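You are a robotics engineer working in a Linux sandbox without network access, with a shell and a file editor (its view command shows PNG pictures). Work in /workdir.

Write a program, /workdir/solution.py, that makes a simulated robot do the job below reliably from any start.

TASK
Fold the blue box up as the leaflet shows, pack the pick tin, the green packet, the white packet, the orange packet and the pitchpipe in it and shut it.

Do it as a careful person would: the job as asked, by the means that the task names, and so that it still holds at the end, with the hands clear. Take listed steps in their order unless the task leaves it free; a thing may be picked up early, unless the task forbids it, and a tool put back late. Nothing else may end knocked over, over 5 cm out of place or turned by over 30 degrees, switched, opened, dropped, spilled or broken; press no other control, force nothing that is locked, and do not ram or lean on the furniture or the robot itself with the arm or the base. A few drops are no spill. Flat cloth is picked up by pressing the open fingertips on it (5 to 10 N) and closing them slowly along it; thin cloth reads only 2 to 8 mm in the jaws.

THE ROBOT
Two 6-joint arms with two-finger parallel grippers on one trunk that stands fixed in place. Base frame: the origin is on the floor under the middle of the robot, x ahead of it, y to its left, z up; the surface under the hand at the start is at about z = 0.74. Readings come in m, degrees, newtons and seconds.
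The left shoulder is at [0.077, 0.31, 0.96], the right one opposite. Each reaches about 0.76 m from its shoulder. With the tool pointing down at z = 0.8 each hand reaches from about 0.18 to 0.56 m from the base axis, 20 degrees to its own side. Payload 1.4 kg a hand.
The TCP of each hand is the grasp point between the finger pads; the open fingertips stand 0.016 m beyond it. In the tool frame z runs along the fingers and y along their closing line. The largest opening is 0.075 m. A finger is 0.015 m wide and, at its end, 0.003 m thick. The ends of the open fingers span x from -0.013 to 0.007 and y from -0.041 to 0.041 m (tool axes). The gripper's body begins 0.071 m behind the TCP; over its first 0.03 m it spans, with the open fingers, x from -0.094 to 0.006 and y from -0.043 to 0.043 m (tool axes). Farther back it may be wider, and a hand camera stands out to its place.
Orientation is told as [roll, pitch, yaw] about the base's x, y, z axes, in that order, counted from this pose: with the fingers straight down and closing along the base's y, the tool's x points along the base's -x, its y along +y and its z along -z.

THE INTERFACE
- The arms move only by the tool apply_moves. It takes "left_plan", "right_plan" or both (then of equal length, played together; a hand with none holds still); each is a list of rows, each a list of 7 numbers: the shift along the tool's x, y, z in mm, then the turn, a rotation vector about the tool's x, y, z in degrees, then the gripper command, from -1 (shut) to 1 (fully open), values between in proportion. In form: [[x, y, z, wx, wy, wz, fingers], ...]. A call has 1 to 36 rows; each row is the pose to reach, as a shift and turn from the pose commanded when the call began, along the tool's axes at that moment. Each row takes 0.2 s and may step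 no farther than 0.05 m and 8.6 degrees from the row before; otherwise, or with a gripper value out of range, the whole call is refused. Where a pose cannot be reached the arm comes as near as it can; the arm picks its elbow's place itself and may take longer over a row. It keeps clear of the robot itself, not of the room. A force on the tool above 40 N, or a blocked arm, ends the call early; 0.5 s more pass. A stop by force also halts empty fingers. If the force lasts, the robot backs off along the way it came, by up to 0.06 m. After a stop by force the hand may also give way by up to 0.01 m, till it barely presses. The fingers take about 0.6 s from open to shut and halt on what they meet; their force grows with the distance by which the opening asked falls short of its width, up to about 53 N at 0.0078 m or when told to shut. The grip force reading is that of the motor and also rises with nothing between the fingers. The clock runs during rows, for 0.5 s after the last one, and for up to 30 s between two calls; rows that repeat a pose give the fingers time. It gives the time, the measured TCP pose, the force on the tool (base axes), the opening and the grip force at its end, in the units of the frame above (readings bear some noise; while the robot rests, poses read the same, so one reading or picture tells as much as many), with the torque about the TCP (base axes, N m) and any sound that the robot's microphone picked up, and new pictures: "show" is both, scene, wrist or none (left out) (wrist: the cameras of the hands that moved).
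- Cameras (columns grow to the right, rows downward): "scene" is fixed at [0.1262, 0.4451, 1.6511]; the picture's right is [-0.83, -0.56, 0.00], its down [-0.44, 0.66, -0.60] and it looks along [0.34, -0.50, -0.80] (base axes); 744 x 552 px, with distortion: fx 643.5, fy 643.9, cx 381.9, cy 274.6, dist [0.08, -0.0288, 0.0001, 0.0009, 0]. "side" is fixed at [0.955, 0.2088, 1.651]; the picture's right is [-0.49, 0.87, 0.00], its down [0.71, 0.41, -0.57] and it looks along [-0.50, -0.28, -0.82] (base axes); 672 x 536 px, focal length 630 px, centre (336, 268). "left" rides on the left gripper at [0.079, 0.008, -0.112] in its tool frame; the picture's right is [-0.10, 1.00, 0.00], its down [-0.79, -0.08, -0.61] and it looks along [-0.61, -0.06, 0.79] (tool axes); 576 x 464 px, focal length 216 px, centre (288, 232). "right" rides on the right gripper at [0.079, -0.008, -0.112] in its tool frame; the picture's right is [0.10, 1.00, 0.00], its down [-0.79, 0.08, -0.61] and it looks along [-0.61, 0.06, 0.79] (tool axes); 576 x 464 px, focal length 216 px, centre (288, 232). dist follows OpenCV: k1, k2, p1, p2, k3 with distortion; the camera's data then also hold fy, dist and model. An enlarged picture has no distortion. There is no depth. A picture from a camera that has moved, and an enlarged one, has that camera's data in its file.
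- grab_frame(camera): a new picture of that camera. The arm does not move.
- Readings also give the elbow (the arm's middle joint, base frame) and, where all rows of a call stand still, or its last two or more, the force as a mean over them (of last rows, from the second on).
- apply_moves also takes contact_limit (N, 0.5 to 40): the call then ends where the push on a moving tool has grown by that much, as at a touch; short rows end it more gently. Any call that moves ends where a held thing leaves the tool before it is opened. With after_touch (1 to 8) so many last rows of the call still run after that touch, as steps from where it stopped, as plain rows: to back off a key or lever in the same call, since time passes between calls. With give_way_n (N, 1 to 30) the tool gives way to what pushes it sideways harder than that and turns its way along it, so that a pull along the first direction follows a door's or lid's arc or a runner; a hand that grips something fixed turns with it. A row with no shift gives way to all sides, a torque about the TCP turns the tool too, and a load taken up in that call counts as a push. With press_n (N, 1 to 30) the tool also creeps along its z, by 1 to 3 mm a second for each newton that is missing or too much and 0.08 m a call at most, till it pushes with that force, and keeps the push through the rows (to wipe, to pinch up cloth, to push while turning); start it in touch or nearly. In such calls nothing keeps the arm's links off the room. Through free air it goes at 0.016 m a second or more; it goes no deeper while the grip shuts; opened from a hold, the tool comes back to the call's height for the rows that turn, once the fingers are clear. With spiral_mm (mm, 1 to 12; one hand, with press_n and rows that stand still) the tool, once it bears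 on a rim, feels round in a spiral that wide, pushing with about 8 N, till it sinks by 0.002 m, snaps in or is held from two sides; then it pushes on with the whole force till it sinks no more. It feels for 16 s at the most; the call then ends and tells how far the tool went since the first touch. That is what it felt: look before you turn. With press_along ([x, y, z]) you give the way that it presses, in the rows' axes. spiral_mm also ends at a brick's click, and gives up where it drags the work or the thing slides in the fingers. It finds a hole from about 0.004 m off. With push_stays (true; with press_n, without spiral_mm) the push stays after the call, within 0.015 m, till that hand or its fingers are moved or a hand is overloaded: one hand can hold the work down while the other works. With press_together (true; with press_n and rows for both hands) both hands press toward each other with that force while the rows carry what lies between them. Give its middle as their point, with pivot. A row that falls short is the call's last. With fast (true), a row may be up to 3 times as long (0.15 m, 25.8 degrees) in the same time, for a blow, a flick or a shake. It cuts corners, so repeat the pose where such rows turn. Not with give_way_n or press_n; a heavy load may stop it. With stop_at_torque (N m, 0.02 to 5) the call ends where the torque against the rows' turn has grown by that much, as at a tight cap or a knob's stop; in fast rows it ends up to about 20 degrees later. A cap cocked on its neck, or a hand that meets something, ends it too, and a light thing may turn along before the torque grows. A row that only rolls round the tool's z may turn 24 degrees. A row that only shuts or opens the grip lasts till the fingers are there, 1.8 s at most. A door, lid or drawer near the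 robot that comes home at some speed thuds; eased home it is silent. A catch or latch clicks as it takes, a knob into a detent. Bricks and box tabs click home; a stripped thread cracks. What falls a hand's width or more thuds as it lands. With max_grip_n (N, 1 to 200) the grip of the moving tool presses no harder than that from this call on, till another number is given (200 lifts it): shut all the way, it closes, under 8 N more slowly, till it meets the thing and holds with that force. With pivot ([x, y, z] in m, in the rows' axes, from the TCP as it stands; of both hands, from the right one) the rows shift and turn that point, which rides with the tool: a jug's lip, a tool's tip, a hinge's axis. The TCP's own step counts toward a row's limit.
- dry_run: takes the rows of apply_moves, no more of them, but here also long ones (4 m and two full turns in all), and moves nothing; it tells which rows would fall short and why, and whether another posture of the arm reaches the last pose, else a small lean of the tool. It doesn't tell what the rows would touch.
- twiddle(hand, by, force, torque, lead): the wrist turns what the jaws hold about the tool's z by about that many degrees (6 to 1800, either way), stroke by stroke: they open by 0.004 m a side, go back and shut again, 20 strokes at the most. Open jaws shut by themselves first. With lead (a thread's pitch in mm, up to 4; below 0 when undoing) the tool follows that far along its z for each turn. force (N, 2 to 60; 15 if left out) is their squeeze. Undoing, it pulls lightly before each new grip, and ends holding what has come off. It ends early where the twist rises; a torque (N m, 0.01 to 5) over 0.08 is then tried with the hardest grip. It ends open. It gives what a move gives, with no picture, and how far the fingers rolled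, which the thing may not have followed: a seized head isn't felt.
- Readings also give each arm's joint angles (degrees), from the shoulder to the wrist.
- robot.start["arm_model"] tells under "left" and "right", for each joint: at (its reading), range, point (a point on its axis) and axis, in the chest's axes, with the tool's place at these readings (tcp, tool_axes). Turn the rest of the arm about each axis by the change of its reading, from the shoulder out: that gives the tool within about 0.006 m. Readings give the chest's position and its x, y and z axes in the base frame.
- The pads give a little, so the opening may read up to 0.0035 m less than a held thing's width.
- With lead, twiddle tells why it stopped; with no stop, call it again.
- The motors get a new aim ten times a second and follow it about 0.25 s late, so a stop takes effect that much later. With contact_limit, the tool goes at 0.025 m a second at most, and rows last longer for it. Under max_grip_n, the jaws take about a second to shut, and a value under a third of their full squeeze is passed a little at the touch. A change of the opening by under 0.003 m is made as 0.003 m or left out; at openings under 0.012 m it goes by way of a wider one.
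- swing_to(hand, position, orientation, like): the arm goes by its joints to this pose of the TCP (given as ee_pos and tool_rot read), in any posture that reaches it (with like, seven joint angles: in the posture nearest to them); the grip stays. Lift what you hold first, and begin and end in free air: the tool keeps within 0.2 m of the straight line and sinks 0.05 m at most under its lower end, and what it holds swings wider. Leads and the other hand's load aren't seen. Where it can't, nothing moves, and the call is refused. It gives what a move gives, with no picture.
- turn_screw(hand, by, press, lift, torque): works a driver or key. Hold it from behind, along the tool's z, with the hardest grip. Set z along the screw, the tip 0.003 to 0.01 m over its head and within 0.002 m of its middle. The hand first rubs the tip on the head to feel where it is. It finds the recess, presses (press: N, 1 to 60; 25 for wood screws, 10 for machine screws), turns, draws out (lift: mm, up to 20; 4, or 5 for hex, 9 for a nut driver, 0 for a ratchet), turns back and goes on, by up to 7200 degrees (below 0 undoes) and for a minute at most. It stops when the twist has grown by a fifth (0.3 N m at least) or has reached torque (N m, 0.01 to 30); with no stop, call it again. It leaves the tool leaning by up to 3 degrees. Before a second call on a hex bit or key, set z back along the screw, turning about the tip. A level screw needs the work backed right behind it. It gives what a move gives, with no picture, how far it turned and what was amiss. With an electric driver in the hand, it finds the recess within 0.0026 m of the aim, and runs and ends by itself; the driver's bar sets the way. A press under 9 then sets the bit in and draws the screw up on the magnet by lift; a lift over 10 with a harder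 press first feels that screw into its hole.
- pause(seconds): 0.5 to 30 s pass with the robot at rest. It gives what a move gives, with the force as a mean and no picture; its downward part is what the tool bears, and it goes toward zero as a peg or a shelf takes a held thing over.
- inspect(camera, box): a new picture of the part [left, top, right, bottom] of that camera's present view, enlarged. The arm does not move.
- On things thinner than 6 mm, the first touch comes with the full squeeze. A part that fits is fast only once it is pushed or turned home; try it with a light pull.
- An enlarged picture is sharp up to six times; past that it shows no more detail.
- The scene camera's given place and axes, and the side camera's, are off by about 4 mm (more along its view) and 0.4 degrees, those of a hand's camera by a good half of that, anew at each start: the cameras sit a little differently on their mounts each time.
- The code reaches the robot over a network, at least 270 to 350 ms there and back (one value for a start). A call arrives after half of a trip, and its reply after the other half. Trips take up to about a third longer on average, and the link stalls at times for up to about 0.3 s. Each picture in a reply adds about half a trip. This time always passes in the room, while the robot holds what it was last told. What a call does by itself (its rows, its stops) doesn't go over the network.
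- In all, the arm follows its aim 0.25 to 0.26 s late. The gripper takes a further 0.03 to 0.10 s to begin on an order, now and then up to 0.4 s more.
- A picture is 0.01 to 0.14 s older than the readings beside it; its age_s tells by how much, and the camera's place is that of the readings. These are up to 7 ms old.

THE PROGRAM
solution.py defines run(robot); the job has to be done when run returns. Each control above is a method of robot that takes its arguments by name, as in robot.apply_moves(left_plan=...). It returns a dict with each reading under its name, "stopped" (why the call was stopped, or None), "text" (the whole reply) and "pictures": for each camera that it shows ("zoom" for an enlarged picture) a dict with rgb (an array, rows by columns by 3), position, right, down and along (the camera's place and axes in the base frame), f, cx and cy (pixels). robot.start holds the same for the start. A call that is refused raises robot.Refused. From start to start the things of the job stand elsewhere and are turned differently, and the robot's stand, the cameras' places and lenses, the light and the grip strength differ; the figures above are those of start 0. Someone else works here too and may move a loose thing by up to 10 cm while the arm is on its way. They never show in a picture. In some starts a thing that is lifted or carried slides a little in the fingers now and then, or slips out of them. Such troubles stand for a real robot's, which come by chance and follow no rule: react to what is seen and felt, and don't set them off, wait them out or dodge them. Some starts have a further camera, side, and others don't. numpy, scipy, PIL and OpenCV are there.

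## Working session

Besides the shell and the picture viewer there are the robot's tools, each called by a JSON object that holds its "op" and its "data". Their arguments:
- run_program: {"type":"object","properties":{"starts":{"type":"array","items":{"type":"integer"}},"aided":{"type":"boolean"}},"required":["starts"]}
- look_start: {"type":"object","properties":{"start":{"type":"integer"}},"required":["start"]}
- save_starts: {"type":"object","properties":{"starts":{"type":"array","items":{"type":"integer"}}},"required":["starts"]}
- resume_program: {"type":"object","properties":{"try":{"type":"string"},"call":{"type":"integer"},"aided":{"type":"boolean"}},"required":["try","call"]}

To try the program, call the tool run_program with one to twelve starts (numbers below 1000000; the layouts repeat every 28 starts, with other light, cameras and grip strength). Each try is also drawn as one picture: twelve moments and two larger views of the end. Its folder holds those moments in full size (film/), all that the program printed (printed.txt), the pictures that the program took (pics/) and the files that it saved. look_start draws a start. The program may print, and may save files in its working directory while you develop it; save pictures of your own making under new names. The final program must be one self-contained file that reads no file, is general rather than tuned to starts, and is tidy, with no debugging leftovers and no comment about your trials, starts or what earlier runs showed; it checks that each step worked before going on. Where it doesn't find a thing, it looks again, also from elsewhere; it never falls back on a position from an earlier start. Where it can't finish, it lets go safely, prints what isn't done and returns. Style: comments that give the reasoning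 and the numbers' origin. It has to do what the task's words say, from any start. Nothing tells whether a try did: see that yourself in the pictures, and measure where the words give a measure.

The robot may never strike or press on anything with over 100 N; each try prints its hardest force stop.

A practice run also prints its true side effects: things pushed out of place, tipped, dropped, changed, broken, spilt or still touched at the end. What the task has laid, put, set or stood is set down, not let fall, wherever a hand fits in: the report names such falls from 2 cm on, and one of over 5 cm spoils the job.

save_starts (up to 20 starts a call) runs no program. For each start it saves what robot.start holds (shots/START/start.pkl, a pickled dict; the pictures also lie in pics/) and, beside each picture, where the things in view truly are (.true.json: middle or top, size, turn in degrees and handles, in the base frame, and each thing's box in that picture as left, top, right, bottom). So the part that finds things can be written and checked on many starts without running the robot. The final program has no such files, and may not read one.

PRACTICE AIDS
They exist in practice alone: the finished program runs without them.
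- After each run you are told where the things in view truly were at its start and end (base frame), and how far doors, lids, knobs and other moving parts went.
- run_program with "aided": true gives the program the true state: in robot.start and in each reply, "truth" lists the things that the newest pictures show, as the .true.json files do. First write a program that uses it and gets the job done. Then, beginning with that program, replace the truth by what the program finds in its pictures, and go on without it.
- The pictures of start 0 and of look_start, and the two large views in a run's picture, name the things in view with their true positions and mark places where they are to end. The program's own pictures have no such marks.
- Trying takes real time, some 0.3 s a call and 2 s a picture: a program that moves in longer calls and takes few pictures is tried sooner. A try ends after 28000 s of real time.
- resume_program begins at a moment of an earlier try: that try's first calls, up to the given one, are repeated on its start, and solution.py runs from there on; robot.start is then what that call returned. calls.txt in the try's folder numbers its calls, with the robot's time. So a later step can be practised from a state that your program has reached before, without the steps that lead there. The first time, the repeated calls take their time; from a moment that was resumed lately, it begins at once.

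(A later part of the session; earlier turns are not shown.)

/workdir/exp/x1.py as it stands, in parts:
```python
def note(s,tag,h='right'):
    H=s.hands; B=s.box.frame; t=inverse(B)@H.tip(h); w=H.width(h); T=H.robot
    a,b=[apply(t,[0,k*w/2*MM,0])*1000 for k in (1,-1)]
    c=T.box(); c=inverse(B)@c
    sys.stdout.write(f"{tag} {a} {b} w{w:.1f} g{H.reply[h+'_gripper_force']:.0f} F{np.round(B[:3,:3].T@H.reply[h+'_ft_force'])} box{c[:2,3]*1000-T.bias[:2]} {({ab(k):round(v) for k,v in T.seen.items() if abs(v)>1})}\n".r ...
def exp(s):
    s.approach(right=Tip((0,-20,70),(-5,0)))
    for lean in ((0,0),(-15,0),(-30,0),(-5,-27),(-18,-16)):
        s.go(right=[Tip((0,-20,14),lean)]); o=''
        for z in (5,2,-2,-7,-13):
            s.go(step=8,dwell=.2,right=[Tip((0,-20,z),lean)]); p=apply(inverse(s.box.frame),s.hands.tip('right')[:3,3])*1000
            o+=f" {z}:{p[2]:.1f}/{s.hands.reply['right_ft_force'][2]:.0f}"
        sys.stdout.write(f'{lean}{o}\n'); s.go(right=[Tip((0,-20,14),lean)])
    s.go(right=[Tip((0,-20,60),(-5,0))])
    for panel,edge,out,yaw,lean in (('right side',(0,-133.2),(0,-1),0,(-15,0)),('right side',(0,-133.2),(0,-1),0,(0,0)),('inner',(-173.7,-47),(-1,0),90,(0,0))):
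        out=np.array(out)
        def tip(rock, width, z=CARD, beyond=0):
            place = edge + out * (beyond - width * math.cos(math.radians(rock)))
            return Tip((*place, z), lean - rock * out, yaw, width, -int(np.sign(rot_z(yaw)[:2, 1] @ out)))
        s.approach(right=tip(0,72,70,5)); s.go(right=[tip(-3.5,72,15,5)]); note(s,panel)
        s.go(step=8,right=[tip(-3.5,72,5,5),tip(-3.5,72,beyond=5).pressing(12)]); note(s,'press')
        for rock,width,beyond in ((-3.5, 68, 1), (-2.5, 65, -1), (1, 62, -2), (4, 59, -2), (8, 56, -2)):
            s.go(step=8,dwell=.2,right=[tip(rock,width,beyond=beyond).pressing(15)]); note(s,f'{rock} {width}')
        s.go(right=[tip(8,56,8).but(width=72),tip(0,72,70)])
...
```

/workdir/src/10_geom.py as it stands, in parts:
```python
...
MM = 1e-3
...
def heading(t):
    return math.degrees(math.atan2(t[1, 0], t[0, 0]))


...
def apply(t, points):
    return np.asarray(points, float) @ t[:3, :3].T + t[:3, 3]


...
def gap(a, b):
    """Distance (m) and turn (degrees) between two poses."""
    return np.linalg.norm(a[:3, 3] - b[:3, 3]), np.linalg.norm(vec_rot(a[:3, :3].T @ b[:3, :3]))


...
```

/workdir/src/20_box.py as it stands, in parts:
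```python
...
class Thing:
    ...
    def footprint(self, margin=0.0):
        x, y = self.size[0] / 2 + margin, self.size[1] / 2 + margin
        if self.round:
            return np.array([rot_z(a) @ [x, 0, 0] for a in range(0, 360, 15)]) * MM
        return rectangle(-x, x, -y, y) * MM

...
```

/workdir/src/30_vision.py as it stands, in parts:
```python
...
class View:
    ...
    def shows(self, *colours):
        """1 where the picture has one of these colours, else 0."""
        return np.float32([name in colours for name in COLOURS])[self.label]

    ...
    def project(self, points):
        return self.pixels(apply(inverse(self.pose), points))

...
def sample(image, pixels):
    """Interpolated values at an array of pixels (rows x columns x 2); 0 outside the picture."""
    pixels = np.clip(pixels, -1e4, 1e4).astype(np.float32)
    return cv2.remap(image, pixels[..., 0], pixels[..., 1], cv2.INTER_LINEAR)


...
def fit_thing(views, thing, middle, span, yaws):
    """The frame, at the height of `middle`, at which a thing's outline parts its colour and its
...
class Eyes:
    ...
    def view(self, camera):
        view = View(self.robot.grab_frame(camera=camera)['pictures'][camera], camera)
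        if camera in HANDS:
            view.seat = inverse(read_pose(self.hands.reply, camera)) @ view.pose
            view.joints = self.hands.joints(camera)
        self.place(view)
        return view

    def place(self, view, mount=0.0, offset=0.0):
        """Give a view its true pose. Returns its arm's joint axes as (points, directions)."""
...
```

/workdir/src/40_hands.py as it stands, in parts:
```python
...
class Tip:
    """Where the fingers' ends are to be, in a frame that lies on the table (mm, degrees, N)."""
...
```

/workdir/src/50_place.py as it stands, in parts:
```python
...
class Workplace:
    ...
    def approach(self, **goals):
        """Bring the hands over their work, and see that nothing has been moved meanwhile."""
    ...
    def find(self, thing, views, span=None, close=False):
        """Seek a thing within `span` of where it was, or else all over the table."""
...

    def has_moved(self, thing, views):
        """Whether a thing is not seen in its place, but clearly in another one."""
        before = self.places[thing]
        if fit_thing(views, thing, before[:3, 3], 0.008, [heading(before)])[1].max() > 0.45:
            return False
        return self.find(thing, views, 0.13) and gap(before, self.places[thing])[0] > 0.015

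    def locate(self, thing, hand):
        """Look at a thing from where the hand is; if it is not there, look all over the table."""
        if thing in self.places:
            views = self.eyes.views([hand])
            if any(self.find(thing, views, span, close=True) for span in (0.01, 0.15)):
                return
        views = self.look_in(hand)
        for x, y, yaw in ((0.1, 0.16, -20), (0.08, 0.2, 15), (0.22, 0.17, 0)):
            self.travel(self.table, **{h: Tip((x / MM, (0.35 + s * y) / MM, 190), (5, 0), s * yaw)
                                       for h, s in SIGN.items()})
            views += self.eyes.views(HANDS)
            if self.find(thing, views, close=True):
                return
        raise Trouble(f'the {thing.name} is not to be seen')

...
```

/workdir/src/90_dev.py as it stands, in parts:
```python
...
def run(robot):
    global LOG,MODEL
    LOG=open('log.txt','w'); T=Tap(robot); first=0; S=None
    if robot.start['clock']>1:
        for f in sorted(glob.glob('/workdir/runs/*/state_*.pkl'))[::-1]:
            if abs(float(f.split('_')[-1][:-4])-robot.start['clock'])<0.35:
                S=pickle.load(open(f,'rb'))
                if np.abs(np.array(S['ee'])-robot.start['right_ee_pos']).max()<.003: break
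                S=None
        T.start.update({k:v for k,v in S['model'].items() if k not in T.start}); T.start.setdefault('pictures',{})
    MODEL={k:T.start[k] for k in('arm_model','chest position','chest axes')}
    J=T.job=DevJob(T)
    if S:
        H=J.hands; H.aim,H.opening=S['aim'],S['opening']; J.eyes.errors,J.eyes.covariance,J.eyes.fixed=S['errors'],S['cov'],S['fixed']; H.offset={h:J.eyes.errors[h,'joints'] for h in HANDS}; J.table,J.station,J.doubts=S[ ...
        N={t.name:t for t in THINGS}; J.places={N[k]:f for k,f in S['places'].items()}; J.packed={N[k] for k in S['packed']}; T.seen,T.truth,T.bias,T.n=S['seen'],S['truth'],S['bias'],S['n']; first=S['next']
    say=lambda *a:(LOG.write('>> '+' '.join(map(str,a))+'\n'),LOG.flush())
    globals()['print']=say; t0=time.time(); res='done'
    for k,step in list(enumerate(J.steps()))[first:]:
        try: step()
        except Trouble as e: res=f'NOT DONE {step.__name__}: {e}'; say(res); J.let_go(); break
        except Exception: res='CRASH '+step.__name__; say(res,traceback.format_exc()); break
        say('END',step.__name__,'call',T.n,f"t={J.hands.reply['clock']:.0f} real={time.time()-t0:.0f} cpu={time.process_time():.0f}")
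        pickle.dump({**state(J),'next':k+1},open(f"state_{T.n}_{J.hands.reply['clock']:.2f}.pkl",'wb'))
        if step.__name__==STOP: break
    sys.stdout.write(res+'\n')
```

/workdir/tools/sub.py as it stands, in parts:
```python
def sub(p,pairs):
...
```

```bash
cd /workdir; cat src/30_vision.py
```

```text
# --------------------------------------------------------------------------- pictures

# Hues as (log(red / green), log(blue / green)), counted from that of the table's wood in the same
# picture, which takes out each camera's cast. They are medians over many pictures.
WOOD = (0.14, -0.29)
HUES = {'wood': (0, 0), 'planks': (0.13, 0.19), 'grey': (-0.125, 0.26), 'blue': (-0.53, 0.65),
        'red': (0.75, 0.17), 'green': (-0.58, -0.19), 'orange': (0.48, -0.57)}
GREYS = ('grey', 'white', 'black')
COLOURS = [*HUES, 'white', 'black']


class View:
    """A picture with its camera. `pose` has the picture's right, down and along as its axes."""

    def __init__(self, picture, camera):
        self.camera = camera
        axes = np.array([picture['right'], picture['down'], picture['along']]).T
        self.pose = pose(picture['position'], Rotation.from_matrix(axes).as_matrix())
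        self.seat, self.joints = self.pose, None  # for a hand's camera: on the tool, and the arm's
        self.focal = np.array([picture['f'], picture.get('fy', picture['f'])])
        # The given centre counts from the picture's corner, array indices from a pixel's middle.
        self.centre = np.array([picture['cx'], picture['cy']]) - 0.5
        self.dist = np.array(picture.get('dist', np.zeros(5)), float)

        smooth = cv2.GaussianBlur(np.asarray(picture['rgb'], np.float32), (0, 0), 0.7)
        self.blueness = smooth[..., 2] - smooth[..., 0]
        logs = np.log(smooth + 4)
        hue, light = logs[..., [0, 2]] - logs[..., [1]], logs[..., 1]
        woody = np.all(np.abs(hue - WOOD) < (0.13, 0.14), -1) & (light > 3.5)
        enough = woody.mean() > 0.01
        hue -= np.median(hue[woody], 0) if enough else WOOD
        light = light - (np.median(light[woody]) if enough else 4.9)
        self.label = np.uint8(np.argmin([((hue - h) ** 2).sum(-1) for h in np.float32(list(HUES.values()))], 0))
        grey = self.label == COLOURS.index('grey')
        self.label[grey & (light > -0.25)] = COLOURS.index('white')
        self.label[grey & (light < -0.35)] = COLOURS.index('black')
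        # The arms are grey, black and white; thin grey lines are only blue and wood blurred.
        square = np.ones((5, 5), np.uint8)
        self.hidden = cv2.dilate(cv2.morphologyEx(np.uint8(grey) * 255, cv2.MORPH_OPEN, square), square)

    def shows(self, *colours):
        """1 where the picture has one of these colours, else 0."""
        return np.float32([name in colours for name in COLOURS])[self.label]

    def pixels(self, local):
        """Pixels of points given in the camera's own frame."""
        xy = local[..., :2] / np.maximum(local[..., 2:], 1e-3)
        if self.dist.any():
            k1, k2, p1, p2, k3 = self.dist
            x, y = xy[..., 0], xy[..., 1]
            r = np.minimum(x * x + y * y, 1.5)
            s = 1 + r * (k1 + r * (k2 + r * k3))
            xy = np.stack([x * s + 2 * p1 * x * y + p2 * (r + 2 * x * x),
                           y * s + p1 * (r + 2 * y * y) + 2 * p2 * x * y], -1)
        return xy * self.focal + self.centre

    def project(self, points):
        return self.pixels(apply(inverse(self.pose), points))

    def rays(self, pixels):
        """Directions, in the camera's own frame, of the rays through these pixels."""
        xy = (pixels - self.centre) / self.focal
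        ones = np.ones(xy.shape[:-1] + (1,))
        for _ in range(4 if self.dist.any() else 0):
            xy = xy + (pixels - self.pixels(np.concatenate([xy, ones], -1))) / self.focal
        return np.concatenate([xy, ones], -1)

    def shadow(self, points, level):
        """Where these points seem to lie on a level."""
        eye = self.pose[:3, 3]
        return eye + (points - eye) * (eye[2] - level) / np.maximum(eye[2] - points[:, 2:], 0.01)

    def within(self, pixels, margin):
        size = np.array(self.label.shape[::-1])
        return np.all((pixels > margin) & (pixels < size - 1 - margin), -1)


def sample(image, pixels):
    """Interpolated values at an array of pixels (rows x columns x 2); 0 outside the picture."""
    pixels = np.clip(pixels, -1e4, 1e4).astype(np.float32)
    return cv2.remap(image, pixels[..., 0], pixels[..., 1], cv2.INTER_LINEAR)


# --------------------------------------------------------------------------- seen from above

class Plan:
    """A square grid on a level, in which pictures and outlines are compared as seen from above."""

    def __init__(self, middle, half, cell, level=TABLE):
        self.middle, self.cell, self.half = np.array(middle[:2]), cell, round(half / cell)
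        self.level = level

    def points(self):
        steps = np.arange(-self.half, self.half + 1) * self.cell
        x, y = np.meshgrid(steps + self.middle[0], steps + self.middle[1])
        return np.stack([x, y, np.full_like(x, self.level)], -1)

    def picture(self, view, image):
        return sample(image, view.project(self.points))

    def draw(self, outlines):
        canvas = np.zeros((2 * self.half + 1,) * 2, np.uint8)
        for outline in outlines:
            corners = ((outline[:, :2] - self.middle) / self.cell + self.half) * 16
            cv2.fillPoly(canvas, [np.round(corners).astype(np.int32)], 255, cv2.LINE_AA, 4)
        return canvas.astype(np.float32) / 255

    def stencil(self, within, around=None):
        """Weights that give the mean within some outlines, less that in a band around them."""
        inner = self.draw(within)
        if around is None:
            return inner / inner.sum()
        band = np.maximum(self.draw(around) - inner, 0)
        return inner / inner.sum() - band / band.sum()


def match(views, image, stencil, size, middle, span, cell, yaws, level=TABLE):
    """The frame, within `span` of `middle`, at which a shape of this size fits the views best.

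    Also gives its score in each view. The scores are cubed before they are summed, so that
    views in which something stands in the way count for little."""
    small, shifts = Plan(middle, size, cell, level), Plan(middle, span, cell, level)
    large = Plan(middle, (small.half + shifts.half) * cell, cell, level)
    maps = [(view, large.picture(view, image(view))) for view in views]
    best = -1.0, 0.0, on_table(*middle[:2])
    for yaw in yaws:
        frame = on_table(*middle[:2], yaw)
        scores = np.array([cv2.matchTemplate(seen, stencil(small, view, frame), cv2.TM_CCORR)
                           for view, seen in maps])
        total = (np.maximum(scores, 0) ** 3).sum(0)
        at = np.unravel_index(total.argmax(), total.shape)
        if total[at] > best[0]:
            best = total[at], scores[:, at[0], at[1]], on_table(*shifts.points[at][:2], yaw)
    return best[2], best[1]


def find_table(views):
    """The frame at the table's front right corner: wood within its two edges, none outside."""
    def stencil(plan, view, frame):
        def bands(near, far):
            return [apply(frame, rectangle(near, far, near, 0.62)),
                    apply(frame, rectangle(near, 0.48, near, far))]
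        return plan.stencil(bands(0, 0.04), bands(-0.04, 0.04))

    def image(view):  # the blank may overhang the edge, so blue tells nothing
        return view.shows('wood') + 0.5 * view.shows('blue')

    frame, _ = match(views, image, stencil, 0.66, (0.45, -0.35), 0.4, 0.01, range(-60, 61, 3))
    yaws = heading(frame) + np.arange(-3, 3.1, 0.5)
    return match(views, image, stencil, 0.66, frame[:3, 3], 0.03, 0.003, yaws)[0]


def find_box(views, box, span, turn):
    """The box, folded as it is, moved to where its outline covers most blue and least else."""
    def stencil(plan, view, frame):
        return plan.stencil([view.shadow(o, TABLE) for o in Box(frame, box.angles).outlines()])

    def image(view):  # an arm may hide part of it, so grey tells nothing
        return 2 * view.shows('blue') + view.shows(*GREYS) - 1

    yaws = heading(box.frame) + np.arange(-turn, turn + 0.1, 3)
    frame, _ = match(views, image, stencil, 0.33, box.frame[:3, 3], span, 0.006, yaws)
    yaws = heading(frame) + np.arange(-3, 3.1, 1)
    return Box(match(views, image, stencil, 0.33, frame[:3, 3], 0.015, 0.003, yaws)[0], box.angles)


def fit_thing(views, thing, middle, span, yaws):
    """The frame, at the height of `middle`, at which a thing's outline parts its colour and its
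    print from what is around; and its score in each view."""
    base, level = middle[2], middle[2] + thing.size[2] / 2 * MM

    def stencil(plan, view, frame):
        def outline(margin):
            foot = apply(frame, thing.footprint(margin))[:, :2]
            corners = np.vstack([np.insert(foot, 2, z, axis=1) for z in (base, 2 * level - base)])
            return [cv2.convexHull(np.float32(view.shadow(corners, level)[:, :2]))[:, 0]]
        return plan.stencil(outline(0), outline(6))

    frame, scores = match(views, lambda view: view.shows(thing.colour, *GREYS), stencil, 0.06, middle,
                          span, 0.002, [0] if thing.round else yaws, level)
    frame[2, 3] = base
    return frame, scores


def find_thing(views, thing, middle, span, ground, close):
    """A thing's frame, or None. `ground` tells the height at which it would lie at some points (nan
    where it can't). With `close`, only what a hand's camera shows counts as found."""
    plan = Plan(middle, span, 0.004, TABLE + 0.012)
    spot = Plan(middle, 0.055, 0.004)
    ring = np.linalg.norm(spot.points[..., :2] - spot.middle, axis=-1)
    core, around = ring < 0.015, (ring > 0.038) & (ring < 0.052)
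    weights = np.float32(core / core.sum() - around / around.sum())
    scores = np.array([cv2.filter2D(plan.picture(view, view.shows(thing.colour)), -1, weights)
                       for view in views])
    heights = ground(plan.points)
    total = (np.maximum(scores - 0.15, 0) ** 2).sum(0) * np.isfinite(heights)
    found = []
    for _ in range(3):
        at = np.unravel_index(total.argmax(), total.shape)
        if total[at] < 0.05:
            break
        best = [views[i] for i in np.argsort(-scores[:, at[0], at[1]])[:4]]
        frame, fits = fit_thing(best, thing, [*plan.points[at][:2], heights[at]], 0.02, range(0, 180, 6))
        score = max(fit * (view.joints is not None or not close) for view, fit in zip(best, fits))
        if score > 0.55:  # a thing in full view scores 0.8 to 0.95, a corner of an arm under 0.5
            found.append((score ** 3 * total[at], frame))
        total[np.linalg.norm(plan.points - plan.points[at], axis=-1) < 0.04] = 0
    return max(found, key=lambda pair: pair[0])[1] if found else None


# --------------------------------------------------------------------------- the box's rims

def first_hit(to_camera, rays):
    """The index of the panel whose face each ray meets first (-1: none)."""
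    depth, index = np.full(len(rays), np.inf), np.full(len(rays), -1)
    for i, (name, t) in enumerate(to_camera.items()):
        eye, d, outline = inverse(t)[:3, 3], rays @ t[:3, :3], PANELS[name].outline
        along = ((CARD * MM if eye[2] > 0 else 0.0) - eye[2]) / (d[:, 2] + 1e-12)
        xy = eye[:2] + along[:, None] * d[:, :2]
        hit = (along > 0) & (along < depth) & np.all((xy > outline.min(0)) & (xy < outline.max(0)), 1)
        if hit.any():
            hit[hit] = inside(outline, xy[hit])
        if name == 'floor':
            hit &= ~(inside(SLOTS[0], xy) | inside(SLOTS[1], xy))
        depth[hit], index[hit] = along[hit], i
    return index


def visible_rims(view, poses, only):
    """The points of some panels' rims at which the picture should turn from blue to something else.

    Gives each one's panel, its place in the camera's frame, its pixel and the outward direction."""
    to_camera = {name: inverse(view.pose) @ t for name, t in poses.items()}
    parts = []
    for name in only:
        t, (rim, outward, cut) = to_camera[name], RIMS[name]
        up = np.array([0, 0, math.copysign(CARD / 2 * MM, inverse(t)[2, 3])])
        local = apply(t, rim + up)
        at = view.pixels(local)
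        tangent = outward[:, [1, 0, 2]] * [1, -1, 0]
        normal = unit((view.pixels(apply(t, rim + up + MM * tangent)) - at)[:, ::-1] * [1, -1] + 1e-9)
        out = ((view.pixels(apply(t, rim + up + MM * outward)) - at) * normal).sum(1)
        normal *= np.sign(out)[:, None]
        # A cut edge is brown: where it is 2 px wide it shows even in front of another panel.
        brown = cut & (((view.pixels(apply(t, rim - up)) - at) * normal).sum(1) > 2)
        keep = view.within(at, 4) & (local[:, 2] > 0.03) & (np.abs(out) > 0.12)
        index = np.full(len(rim), list(PANELS).index(name))
        parts.append([part[keep] for part in (index, local, at, normal, brown)])
    index, local, at, normal, brown = map(np.concatenate, zip(*parts))
    rays = view.rays(np.vstack([at + step * normal for step in (-1.2, 2, 4)]))
    own, near, far = first_hit(to_camera, rays).reshape(3, -1)
    keep = (own == index) & (brown | ((near < 0) & (far < 0)))
    return index[keep], local[keep], at[keep], normal[keep]


def find_rims(view, pixels, normals, reach):
    """How far along each normal the blue ends (px), whether it does so within reach, and whether
    the place is in view at all."""
    if not len(pixels):
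        return np.zeros(0), np.zeros(0, bool), np.zeros(0, bool)
    steps = np.arange(-reach - 2.5, reach + 2.51, 0.5)
    line = pixels[:, None] + steps[None, :, None] * normals[:, None]
    blue, hidden = sample(view.blueness, line), sample(view.hidden, line)
    offsets, before = steps[4:-4], blue[:, :-8]
    fall = blue[:, 2:-6] - blue[:, 6:-2]
    clear = np.maximum(hidden[:, 4:-4], hidden[:, 8:]) < 25
    good = (before > 15) & (fall > 0.35 * before) & clear
    good[:, 1:-1] &= (fall[:, 1:-1] >= fall[:, :-2]) & (fall[:, 1:-1] >= fall[:, 2:])
    good[:, [0, -1]] = False
    best = np.argmin(np.where(good, np.abs(offsets), 1e9), 1).clip(1, len(offsets) - 2)
    rows = np.arange(len(pixels))
    a, b, c = (fall[rows, best + k] for k in (-1, 0, 1))
    peak = np.clip(0.25 * (a - c) / np.minimum(a - 2 * b + c, -1e-6), -0.25, 0.25)
    return offsets[best] + peak, good[rows, best], clear[:, len(offsets) // 2]


def agreement(views, box, only=tuple(PANELS)):
    """How many points of these panels' rims are in view, and how many of those are where told."""
    poses, in_view, met = box.poses(), 0, 0
    for view in views:
        _, _, pixels, normals = visible_rims(view, poses, only)
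        _, found, clear = find_rims(view, pixels, normals, 1.5 if view.joints is None else 3)
        in_view, met = in_view + (found | clear).sum(), met + found.sum()
    return in_view, met


class Eyes:
    """Takes pictures, and fits the box to them, and with it the errors of cameras and joints."""

    def __init__(self, robot, hands):
        self.robot, self.hands = robot, hands
        self.fixed = [name for name in ('side', 'scene') if name in robot.start['pictures']]
        self.forget()

    def forget(self):
        """Start the errors (mm, degrees) anew, with the spreads that the robot's data sheet tells."""
        spreads = {name: (4, 4, 7, 0.5, 0.5, 0.5) for name in self.fixed}
        for hand in HANDS:
            spreads.update({hand: (2.5, 2.5, 4.5, 0.25, 0.25, 0.25), (hand, 'joints'): (2.5,) * 6})
        self.errors = {key: np.zeros(6) for key in spreads}
        self.covariance = np.diag(np.ravel(list(spreads.values())) ** 2)
        self.hands.offset = {hand: self.errors[hand, 'joints'] for hand in HANDS}

    def learn(self, change, covariance):
        for error, more in zip(self.errors.values(), change.reshape(-1, 6)):
            error += more
        # The arms sag differently in each posture, so their offsets never count as quite known.
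        drift = [0.1 if isinstance(key, tuple) else 0 for key in self.errors]
        self.covariance = covariance + np.diag(np.repeat(drift, 6) ** 2)

    def feel(self, hand, height):
        """Learn from shut fingers that rest at a known height. Pictures alone hardly tell a camera
        that sits too high on its hand from a hand that is too high."""
        tool, points, axes = self.hands.links(hand)
        tip = min(apply(tool @ TIP, rectangle(-6, 6, -2.5, 2.5) * MM), key=lambda corner: corner[2])
        rise = np.radians(np.cross(axes, tip - points)[:, 2]) / MM
        row = np.ravel([rise * (key == (hand, 'joints')) for key in self.errors])
        gain = self.covariance @ row / (row @ self.covariance @ row + 0.5)
        self.learn(gain * (height - tip[2]) / MM, self.covariance - np.outer(gain, row @ self.covariance))

    def views(self, hands):
        return [self.view(camera) for camera in (*self.fixed, *hands)]

    def view(self, camera):
        view = View(self.robot.grab_frame(camera=camera)['pictures'][camera], camera)
        if camera in HANDS:
            view.seat = inverse(read_pose(self.hands.reply, camera)) @ view.pose
            view.joints = self.hands.joints(camera)
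        self.place(view)
        return view

    def place(self, view, mount=0.0, offset=0.0):
        """Give a view its true pose. Returns its arm's joint axes as (points, directions)."""
        mount = self.errors[view.camera] + mount
        view.pose = view.seat @ pose(mount[:3] * MM, rot_vec(mount[3:]))
        if view.joints is None:
            return None
        q = view.joints + self.hands.offset[view.camera] + offset
        tool, *axes = self.hands.chain[view.camera].forward(q)
        view.pose = tool @ view.pose
        return axes

    def fit(self, views, box, play, reaches, learn=False):
        """The box that fits the rims best, by least squares with each unknown's spread as a prior.

        The unknowns, in mm and degrees: the box's place, its creases (`play` gives their spreads),
        a small error of each view's own and, to `learn` them, the cameras' mounts and the joints'
        offsets. The rims are sought anew for each of the `reaches` (mm)."""
        spread = {'box': [30, 30, 10], 'creases': [play.get(name, 1e-3) for name in PANELS]}
        for i, view in enumerate(views):
            spread[i] = np.repeat((0.4, 0.03) if view.joints is None else (0.8, 0.25), 3)
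        prior = np.diag(np.concatenate(list(spread.values())) ** -2.0)
        own = len(prior)
        if learn:
            prior = block_diag(prior, np.linalg.inv(self.covariance))
            spread.update(self.errors)
        ends = np.cumsum([0] + [len(s) for s in spread.values()])
        column = {key: slice(a, b) for key, a, b in zip(spread, ends, ends[1:])}
        x, information = np.zeros(len(prior)), prior
        hangs = np.array([[n in carried_by(crease) for crease in PANELS] for n in PANELS])

        def value(key):
            return x[column[key]] if key in column else 0.0

        def moved():
            dx, dy, turn = value('box')
            angles = {n: box.angles.get(n, 0.0) + d for n, d in zip(PANELS, value('creases'))}
            return Box(box.frame @ pose((dx * MM, dy * MM, 0), rot_z(turn)), angles)

        for reach in reaches:
            now, rows, misses, scales = moved(), [], [], []
            poses = now.poses()
            creases = ([apply(t, PANELS[n].point) for n, t in poses.items()],
                       [t[:3, :3] @ PANELS[n].axis for n, t in poses.items()])
            for i, view in enumerate(views):
                arm = self.place(view, value(i) + value(view.camera), value((view.camera, 'joints')))
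                index, local, pixels, normals = visible_rims(view, poses, PANELS)
                if len(index) < 10:
                    continue
                span = max(2, round(reach * MM * view.focal[0] / np.median(local[:, 2])))
                miss, found, _ = find_rims(view, pixels, normals, span)
                # How far a rim's image moves along its normal for each m that its point moves.
                across = normals * view.focal / local[:, 2:]
                pull = np.c_[across, -(across * local[:, :2]).sum(1) / local[:, 2]] @ view.pose[:3, :3].T
                moment = np.cross(apply(view.pose, local), pull)

                def by_turns(points, axes):
                    return np.radians(moment @ np.transpose(axes) + pull @ np.cross(points, axes).T)

                def by_motion(t):
                    return np.c_[pull @ t[:3, :3] * MM, by_turns([t[:3, 3]] * 3, t[:3, :3].T)]

                jac = np.zeros((len(index), len(x)))
                jac[:, column['box']] = by_motion(now.frame)[:, [0, 1, 5]]
                jac[:, column['creases']] = by_turns(*creases) * hangs[index]
                jac[:, column[i]] = -by_motion(view.pose)
                if learn:
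                    jac[:, column[view.camera]] = jac[:, column[i]]
                    if arm:
                        jac[:, column[view.camera, 'joints']] = -by_turns(*arm)
                rows.append(jac[found])
                misses.append(miss[found])
                scales.append(np.full(found.sum(), 0.3 + span / 4))
            if not rows:
                break
            jac, miss, scale = map(np.concatenate, (rows, misses, scales))
            step = np.zeros(len(x))
            for _ in range(4):
                # Neighbouring points share their errors, so each counts as if 2 px were its noise.
                weight = 0.25 / (1 + ((miss - jac @ step) / scale) ** 2)
                information = (jac.T * weight) @ jac + prior
                step = np.linalg.solve(information, jac.T @ (weight * miss) - prior @ x)
            x += step
        if learn:
            self.learn(x[own:], np.linalg.inv(information)[own:, own:])
        for i, view in enumerate(views):
            self.place(view, value(i))
        return moved()

    def track(self, views, box, ranges):
        """The box after small moves, and with the creases in `ranges` anywhere within those."""
        play = {name: 4 for name in PANELS if abs(box.angles.get(name, 0)) > 3}
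        box = self.fit(views, box, play, (10, 5))
        for name, (low, high) in ranges.items():
            def folded(angle):  # the wall's top is too narrow to see, and bends with the inner wall
                return box.folded({name: angle, **({'top': 0.82 * angle} if name == 'inner' else {})})

            def merit(angle):
                in_view, met = agreement(views, folded(angle), carried_by(name))
                return met - 0.4 * in_view - 0.1 * abs(angle - box.angles.get(name, 0))

            # Steps that move the panel's far end by about 3 mm.
            far = max(np.abs((PANELS[n].outline - PANELS[name].point[:2])
                             @ PANELS[name].axis[[1, 0]]).max() for n in carried_by(name))
            box = folded(max(np.arange(low, high + 0.1, max(1.5, 0.17 / far)), key=merit))
            play[name] = 8
        return self.fit(views, box, play, (5, 3, 2))
```

```bash
cd /workdir; sed -i "s/-robot.start\['clock'\])<0.35/-robot.start['clock'])<8/" src/90_dev.py; ./dev.sh "$(cat exp/x1.py)"; cat dev.sh tools/lg.sh tools/sub.py; ls runs | tail -8; sed -n 78,85p runs/064_start4/calls.txt | cut -c1-150
```

```text
#!/bin/bash
# dev.sh [python settings]
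cd /workdir; (echo "import os; os.environ['OMP_NUM_THREADS']=os.environ['OPENBLAS_NUM_THREADS']='1'"; cat src/[1-9]*.py; echo "$1") > solution.py; python3 -m py_compile solution.py
#!/bin/bash
# lg.sh run from to : condensed log
f=/workdir/runs/$1/log.txt
if [ -z "$2" ]; then grep -a "^>>\|LOOK until\|FAILED\|stopped\|reach" $f | sed 's/LOOK until:[0-9]* //; s/ real=.*//; s/[0-9]p [0-9.]*s //' | cut -c1-170; else awk -v a=$2 -v b=$3 '{if($1+0>0)n=$1+0; if(n>=a&&n<=b)print}' $f | cut -c1-${4:-170}; fi
def sub(p,pairs):
    p='/workdir/src/'+p; s=open(p).read()
    for a,b in pairs:
        if isinstance(a,tuple):
            i=s.index(a[0]); j=s.index(a[1],i) if a[1] else len(s); s=s[:i]+b+s[j:]
        else:
            assert s.count(a)==1,(p,a,s.count(a)); s=s.replace(a,b)
    open(p,'w').write(s)
063_start2
063_start4
064_start0
064_start10
064_start2
064_start4
064_start7
065_start4
78 102.7 s apply_moves
79 103.1 s grab_frame
80 103.7 s grab_frame
81 104.2 s grab_frame
82 104.8 s grab_frame
83 111.0 s apply_moves
84 111.4 s grab_frame
85 112.0 s grab_frame
```

{"op": "resume_program", "data": {"try": "064_start4", "call": 82, "aided": true}}

```text
start 4: the program ran to its end; ended at 119 s after 7 calls; force stops 0; side effects: none; picture: runs/066_start4/film.png
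truly, at the start (base frame, m): blue box middle [0.386, -0.065, 0.741], turned -100.0 degrees; pick tin middle [0.33, 0.201, 0.748], turned -133.0 degrees; blue box inside top [0.388, -0.065, 0.743], turned -100.0 degrees; green packet middle [0.545, 0.166, 0.749], turned 96.0 degrees; white packet middle [0.426, 0.125, 0.748], turned -156.0 degrees; orange packet middle [0.357, -0.264, 0.75], turned 94.0 degrees; pitchpipe middle [0.432, -0.356, 0.748], turned 138.0 degrees; hand brush middle [0.405, 0.385, 0.889], turned -88.0 degrees; blue box right side middle [0.368, -0.173, 0.741], turned to 0.0 degrees (shut 90.0, open 0.0); blue box right front ear middle [0.272, -0.157, 0.741], turned to -0.0 degrees (shut 90.0, open 0.0); blue box right back ear middle [0.461, -0.189, 0.741], turned to 0.0 degrees (shut 90.0, open 0.0); blue box front wall middle [0.292, -0.049, 0.741], turned to -0.0 degrees (shut 90.0, open 0.0); blue box wall top middle [0.266, -0.044, 0.741], turned to -0.0 degrees (shut 90.0, open 0.0); blue box back wall middle [0.48, -0.081, 0.741], turned to -0.0 degrees (shut 90.0, open 0.0); blue box inner wall middle [0.24, -0.04, 0.741], turned to -0.0 degrees (shut 90.0, open 0.0); blue box right lid wing middle [0.555, -0.195, 0.741], turned to 0.0 degrees (shut 90.0, open 0.0)
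truly, at the end (base frame, m): blue box middle [0.42, -0.081, 0.742], turned -94.0 degrees; pick tin middle [0.33, 0.201, 0.748], turned -133.0 degrees; blue box inside top [0.422, -0.081, 0.743], turned -94.0 degrees; green packet middle [0.545, 0.166, 0.749], turned 96.0 degrees; white packet middle [0.426, 0.125, 0.748], turned -156.0 degrees; orange packet middle [0.357, -0.264, 0.75], turned 94.0 degrees; pitchpipe middle [0.432, -0.356, 0.748], turned 138.0 degrees; blue box right side middle [0.413, -0.191, 0.742], turned to -0.0 degrees (shut 90.0, open 0.0); blue box front wall middle [0.325, -0.075, 0.742], turned to 0.0 degrees (shut 90.0, open 0.0); blue box back wall middle [0.515, -0.087, 0.742], turned to 0.0 degrees (shut 90.0, open 0.0); blue box wall top middle [0.298, -0.073, 0.742], turned to 0.0 degrees (shut 90.0, open 0.0); blue box right front ear middle [0.316, -0.184, 0.742], turned to 0.1 degrees (shut 90.0, open 0.0); blue box left side middle [0.428, 0.029, 0.742], turned to -0.0 degrees (shut 90.0, open 0.0); blue box right back ear middle [0.507, -0.197, 0.742], turned to 0.1 degrees (shut 90.0, open 0.0); blue box inner wall middle [0.272, -0.071, 0.742], turned to -0.0 degrees (shut 90.0, open 0.0); hand brush middle [0.405, 0.385, 0.889], turned -88.0 degrees
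truly, parts that move: blue box right side turns from 90 (shut) to 0 (open) degrees: 0 at the start, 0 to 0 on the way, -0 at the end; blue box right front ear turns from 90 (shut) to 0 (open) degrees: -0 at the start, -0 to 0.1 on the way, 0.1 at the end; blue box right back ear turns from 90 (shut) to 0 (open) degrees: 0 at the start, 0 to 0.1 on the way, 0.1 at the end; blue box front wall turns from 90 (shut) to 0 (open) degrees: -0 at the start, -0 to -0 on the way, 0 at the end; blue box wall top turns from 90 (shut) to 0 (open) degrees: -0 at the start, -0 to -0 on the way, 0 at the end; blue box back wall turns from 90 (shut) to 0 (open) degrees: -0 at the start, -0 to -0 on the way, 0 at the end; blue box inner wall turns from 90 (shut) to 0 (open) degrees: -0 at the start, -0 to -0 on the way, -0 at the end; blue box right lid wing turns from 90 (shut) to 0 (open) degrees: 0 at the start, 0 to 0 on the way, 0 at the end
NOT DONE exp: something has been moved
```

```bash
cd /workdir; cat runs/066_start4/log.txt | cut -c1-250; tools/lg.sh 064_start4 30 100 200
```

```text
83 exp:1970 r(-2,-20,71)w0F(-1,-1,2) box(0,-1,2)-0/0 
>> refound 108 pick :(-96,-47)49
86 LOOK exp:1970 3p 0.5s 702/686 e(0,-1)-0.2
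>> NOT DONE exp: something has been moved
87 let_go:1060 box(0,-1,2)-0/0 
88 let_go:1060 r(-1,-20,71)w16F(-3,-2,1) box(0,-1,2)-0/0 
89 rise:963 r(1,-20,112)w16F(0,0,-2) box(0,-1,2)-0/0 
31 LOOK reach_for_box:1342 4p 0.4s 908/889 e(1,0)-0.4
32 survey:1134 l(19,57,2)w0F(-3,1,11) r(42,-69,2)w0F(0,-1,14) box(1,0,1)-0/0 
33 survey:1135 l(20,57,5)w0F(-4,3,9) r(43,-67,5)w0F(-3,-2,11) box(1,0,1)-0/0 
34 survey:1136 l(22,56,64)w0F(3,-2,-3) r(44,-66,62)w0F(2,1,-2) box(1,0,1)-0/0 
SURVEY table [ 240. -436.] 0.5 box [385.3 -65. ] -10 bias [0.7 0.2] pick :(0,3)7 green:(1,-0)0 white:(0,3)0 orang:(-1,2)-4 pitch:(0,-0)0 off {'left': ([ 0.5, -0.3,  0.7, -0.2,  1.7,  0.8]), 'right': (
>> END survey call 34 t=49 real=58 cpu=7
35 reach_for_box:1341 l(-1,110,61)w0F(-5,2,1) r(-1,-110,60)w0F(-1,0,-1) box(0,-0,1)-0/0 
39 LOOK reach_for_box:1342 4p 0.4s 1002/962 e(0,-1)-0.3
40 drag:1369 l(-3,112,3)w0F(-3,1,14) r(-3,-113,4)w0F(2,1,10) box(0,0,1)-0/0 
41 drag:1372 l(-23,126,5)w0F(-5,1,11) r(-57,-99,5)w0F(-1,0,3) box(-40,15,1)-10/0 
42 drag:1374 l(-12,120,4)w0F(-5,4,11) r(-17,-115,4)w0F(-8,2,9) box(-24,8,2)-6/0 
43 drag:1374 l(11,106,6)w0F(-6,4,4) r(20,-114,7)w0F(-4,-2,2) box(-11,2,2)-6/0 
44 drag:1374 l(10,105,5)w0F(-4,1,7) r(14,-113,5)w0F(3,-1,8) box(-11,1,1)-6/0 
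45 drag:1374 l(8,106,5)w0F(4,-2,14) r(13,-112,3)w0F(2,-4,14) box(-11,1,1)-6/0 
46 drag:1379 l(8,107,74)w0F(-1,0,-2) r(11,-114,73)w0F(1,2,-2) box(-11,1,2)-6/0 
50 LOOK settle:1418 4p 0.4s 1061/1016 e(1,-1)0.3
51 reach_for_box:1341 l(-2,113,59)w0F(5,-2,-1) r(-1,-112,61)w0F(4,2,-1) box(1,-1,2)0/0 
55 LOOK reach_for_box:1342 4p 0.4s 1075/1033 e(1,-1)0.3
56 drag:1369 l(-3,114,4)w0F(-1,2,13) r(-2,-113,4)w0F(2,1,11) box(1,-1,1)0/0 
57 drag:1372 l(-2,114,4)w0F(-2,5,11) r(-25,-111,4)w0F(-6,-2,8) box(-11,1,1)-6/0 
58 drag:1374 l(-1,114,4)w0F(4,-1,11) r(-19,-113,4)w0F(-7,2,9) box(-9,-0,1)-5/0 
59 drag:1374 l(-1,112,5)w0F(3,0,10) r(18,-114,7)w0F(-4,-1,1) box(-7,-1,2)-5/0 
60 drag:1374 l(-1,112,5)w0F(-3,5,8) r(14,-112,5)w0F(3,0,7) box(-8,-1,1)-5/0 
61 drag:1374 l(-1,112,4)w0F(-3,6,10) r(11,-111,4)w0F(3,-3,12) box(-8,-1,1)-5/0 
62 drag:1379 l(0,113,74)w0F(3,-2,-2) r(11,-112,73)w0F(0,0,-3) box(-8,-1,2)-5/0 
66 LOOK settle:1418 4p 0.4s 1080/1046 e(-0,-1)-0.4
67 reach_for_box:1341 l(-0,112,61)w0F(-3,2,1) r(-1,-113,59)w0F(1,0,0) box(-0,-1,2)-0/0 
71 LOOK reach_for_box:1342 4p 0.5s 1075/1039 e(0,-1)-0.4
72 drag:1369 l(-2,114,4)w0F(-3,2,12) r(-3,-114,4)w0F(-1,0,10) box(0,-1,1)-0/0 
73 drag:1372 l(-1,113,4)w0F(3,-2,12) r(-18,-114,5)w0F(-4,0,9) box(-8,-1,1)-5/0 
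74 drag:1374 l(-1,113,4)w0F(3,-1,12) r(-17,-114,4)w0F(-8,1,10) box(-8,-1,1)-5/0 
75 drag:1374 l(-1,112,4)w0F(-3,2,12) r(20,-113,7)w0F(2,0,-1) box(-6,-1,2)-4/0 
76 drag:1374 l(-1,112,4)w0F(-4,4,9) r(13,-111,5)w0F(1,-1,4) box(-6,-1,1)-4/0 
77 drag:1374 l(-1,112,4)w0F(-3,3,10) r(11,-111,4)w0F(3,-3,11) box(-6,-1,1)-4/0 
78 drag:1379 l(-0,114,71)w0F(-1,1,-1) r(10,-114,73)w0F(2,1,-3) box(-6,-1,2)-4/0 
82 LOOK settle:1418 4p 0.4s 1092/1063 e(0,-1)-0.2
>> END lay_out call 82 t=103 real=122 cpu=10
83 prise:1469 r(-1,102,71)w72F(-1,-1,1) box(0,-1,2)-0/0 
>> refound 108 pick :(-96,-47)49
86 LOOK prise:1469 3p 0.5s 664/642 e(0,-1)-0.2
>> Could not prise up the left side (something has been moved); looking again.
87 let_go:1060 box(0,-1,2)-0/0 
88 let_go:1060 r(-1,102,70)w75F(-1,-1,0) box(0,-1,2)-0/0 
89 rise:963 r(-1,103,113)w75F(1,1,-2) box(0,-1,2)-0/0 
92 LOOK until:1074 3p 0.4s 683/663 e(0,-1)-0.2
93 prise:1469 r(0,102,71)w72F(0,0,1) box(0,-1,2)-0/0 
96 LOOK prise:1469 3p 0.4s 660/637 e(0,-1)-0.2
97 prise:1471 r(-0,102,13)w72F(1,0,1) box(0,-1,2)-0/0 
98 prise:1472 r(-3,103,0)w72F(2,-3,25) box(0,-1,1)-0/0 
99 prise:1473 r(-3,100,9)w49F(-3,-7,28) box(1,-2,1)-0/0 ls:4 
100 prise:1475 r(1,98,74)w72F(-1,-1,-1) box(1,-0,2)-0/0 
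```

```bash
cd /workdir; python3 - <<'E'
exec(open('tools/sub.py').read())
sub('50_place.py',[(('    def has_moved(','    def locate('),'''    def has_moved(self, thing, views):
        """Whether a thing is found elsewhere, after a picture has shown bare wood in its place."""
        before = self.places[thing]
        core = apply(before, thing.footprint(-8) + [0, 0, thing.size[2] * MM])[None]
        if (max(sample(view.shows('wood'), view.project(core)).mean() for view in views) < 0.5
                or fit_thing(views, thing, before[:3, 3], 0.008, [heading(before)])[1].max() > 0.6):
            return False
        return self.find(thing, views, 0.13) and gap(before, self.places[thing])[0] > 0.015

''')])
E
./dev.sh "$(cat exp/x1.py)"
```

```text
(no output)
```

{"op": "resume_program", "data": {"try": "064_start4", "call": 82, "aided": true}}

```text
start 4: the program ran to its end; ended at 145 s after 27 calls; force stops 1, the hardest at 47 N; side effects: none; picture: runs/067_start4/film.png
truly, at the start (base frame, m): blue box middle [0.386, -0.065, 0.741], turned -100.0 degrees; pick tin middle [0.33, 0.201, 0.748], turned -133.0 degrees; blue box inside top [0.388, -0.065, 0.743], turned -100.0 degrees; green packet middle [0.545, 0.166, 0.749], turned 96.0 degrees; white packet middle [0.426, 0.125, 0.748], turned -156.0 degrees; orange packet middle [0.357, -0.264, 0.75], turned 94.0 degrees; pitchpipe middle [0.432, -0.356, 0.748], turned 138.0 degrees; hand brush middle [0.405, 0.385, 0.889], turned -88.0 degrees; blue box right side middle [0.368, -0.173, 0.741], turned to 0.0 degrees (shut 90.0, open 0.0); blue box right front ear middle [0.272, -0.157, 0.741], turned to -0.0 degrees (shut 90.0, open 0.0); blue box right back ear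 middle [0.461, -0.189, 0.741], turned to 0.0 degrees (shut 90.0, open 0.0); blue box front wall middle [0.292, -0.049, 0.741], turned to -0.0 degrees (shut 90.0, open 0.0); blue box wall top middle [0.266, -0.044, 0.741], turned to -0.0 degrees (shut 90.0, open 0.0); blue box back wall middle [0.48, -0.081, 0.741], turned to -0.0 degrees (shut 90.0, open 0.0); blue box inner wall middle [0.24, -0.04, 0.741], turned to -0.0 degrees (shut 90.0, open 0.0); blue box right lid wing middle [0.555, -0.195, 0.741], turned to 0.0 degrees (shut 90.0, open 0.0)
truly, at the end (base frame, m): blue box middle [0.421, -0.081, 0.741], turned -94.0 degrees; pick tin middle [0.33, 0.201, 0.748], turned -133.0 degrees; blue box inside top [0.423, -0.082, 0.743], turned -94.0 degrees; green packet middle [0.545, 0.166, 0.749], turned 96.0 degrees; white packet middle [0.426, 0.125, 0.748], turned -156.0 degrees; orange packet middle [0.357, -0.264, 0.75], turned 94.0 degrees; pitchpipe middle [0.432, -0.356, 0.748], turned 138.0 degrees; blue box right side middle [0.414, -0.191, 0.742], turned to 0.1 degrees (shut 90.0, open 0.0); blue box front wall middle [0.326, -0.075, 0.742], turned to 0.0 degrees (shut 90.0, open 0.0); blue box back wall middle [0.516, -0.088, 0.742], turned to 0.0 degrees (shut 90.0, open 0.0); blue box wall top middle [0.299, -0.073, 0.742], turned to -0.0 degrees (shut 90.0, open 0.0); blue box right front ear middle [0.317, -0.185, 0.742], turned to 0.1 degrees (shut 90.0, open 0.0); blue box left side middle [0.428, 0.029, 0.742], turned to 0.1 degrees (shut 90.0, open 0.0); blue box right back ear middle [0.508, -0.197, 0.742], turned to 0.1 degrees (shut 90.0, open 0.0); blue box inner wall middle [0.273, -0.072, 0.742], turned to -0.0 degrees (shut 90.0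, open 0.0); hand brush middle [0.405, 0.385, 0.889], turned -88.0 degrees
truly, parts that move: blue box right side turns from 90 (shut) to 0 (open) degrees: 0 at the start, 0 to 0.1 on the way, 0.1 at the end; blue box right front ear turns from 90 (shut) to 0 (open) degrees: -0 at the start, -0 to 0.1 on the way, 0.1 at the end; blue box right back ear turns from 90 (shut) to 0 (open) degrees: 0 at the start, 0 to 0.1 on the way, 0.1 at the end; blue box front wall turns from 90 (shut) to 0 (open) degrees: -0 at the start, -0 to -0 on the way, 0 at the end; blue box wall top turns from 90 (shut) to 0 (open) degrees: -0 at the start, -0 to -0 on the way, -0 at the end; blue box back wall turns from 90 (shut) to 0 (open) degrees: -0 at the start, -0 to 0.1 on the way, 0 at the end; blue box inner wall turns from 90 (shut) to 0 (open) degrees: -0 at the start, -0 to -0 on the way, -0 at the end; blue box right lid wing turns from 90 (shut) to 0 (open) degrees: 0 at the start, 0 to 0 on the way, 0 at the end
(0, 0) 5:6.1/1 2:4.1/4 -2:3.6/10 -7:2.5/18 -13:1.3/24
(-15, 0) 5:6.1/2 2:5.1/7 -2:4.1/15 -7:3.0/24 -13:-0.9/31
NOT DONE exp: stopped in row 2 (right hand): the force on the tool passed its limit at 47 N (the readings are from after the stop); the commanded pose is now the measured one
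```

```bash
cd /workdir; python3 - <<'E'
s=open('exp/x1.py').read()
a=s.index("    s.approach(right=Tip((0,-20,70)"); b=s.index("    for panel,edge")
s=s[:a]+s[b:]
open('exp/x2.py','w').write(s)
open('exp/note.py','w').write(s[:s.index('def exp')])
E
./dev.sh "$(cat exp/x2.py)"
```

```text
(no output)
```

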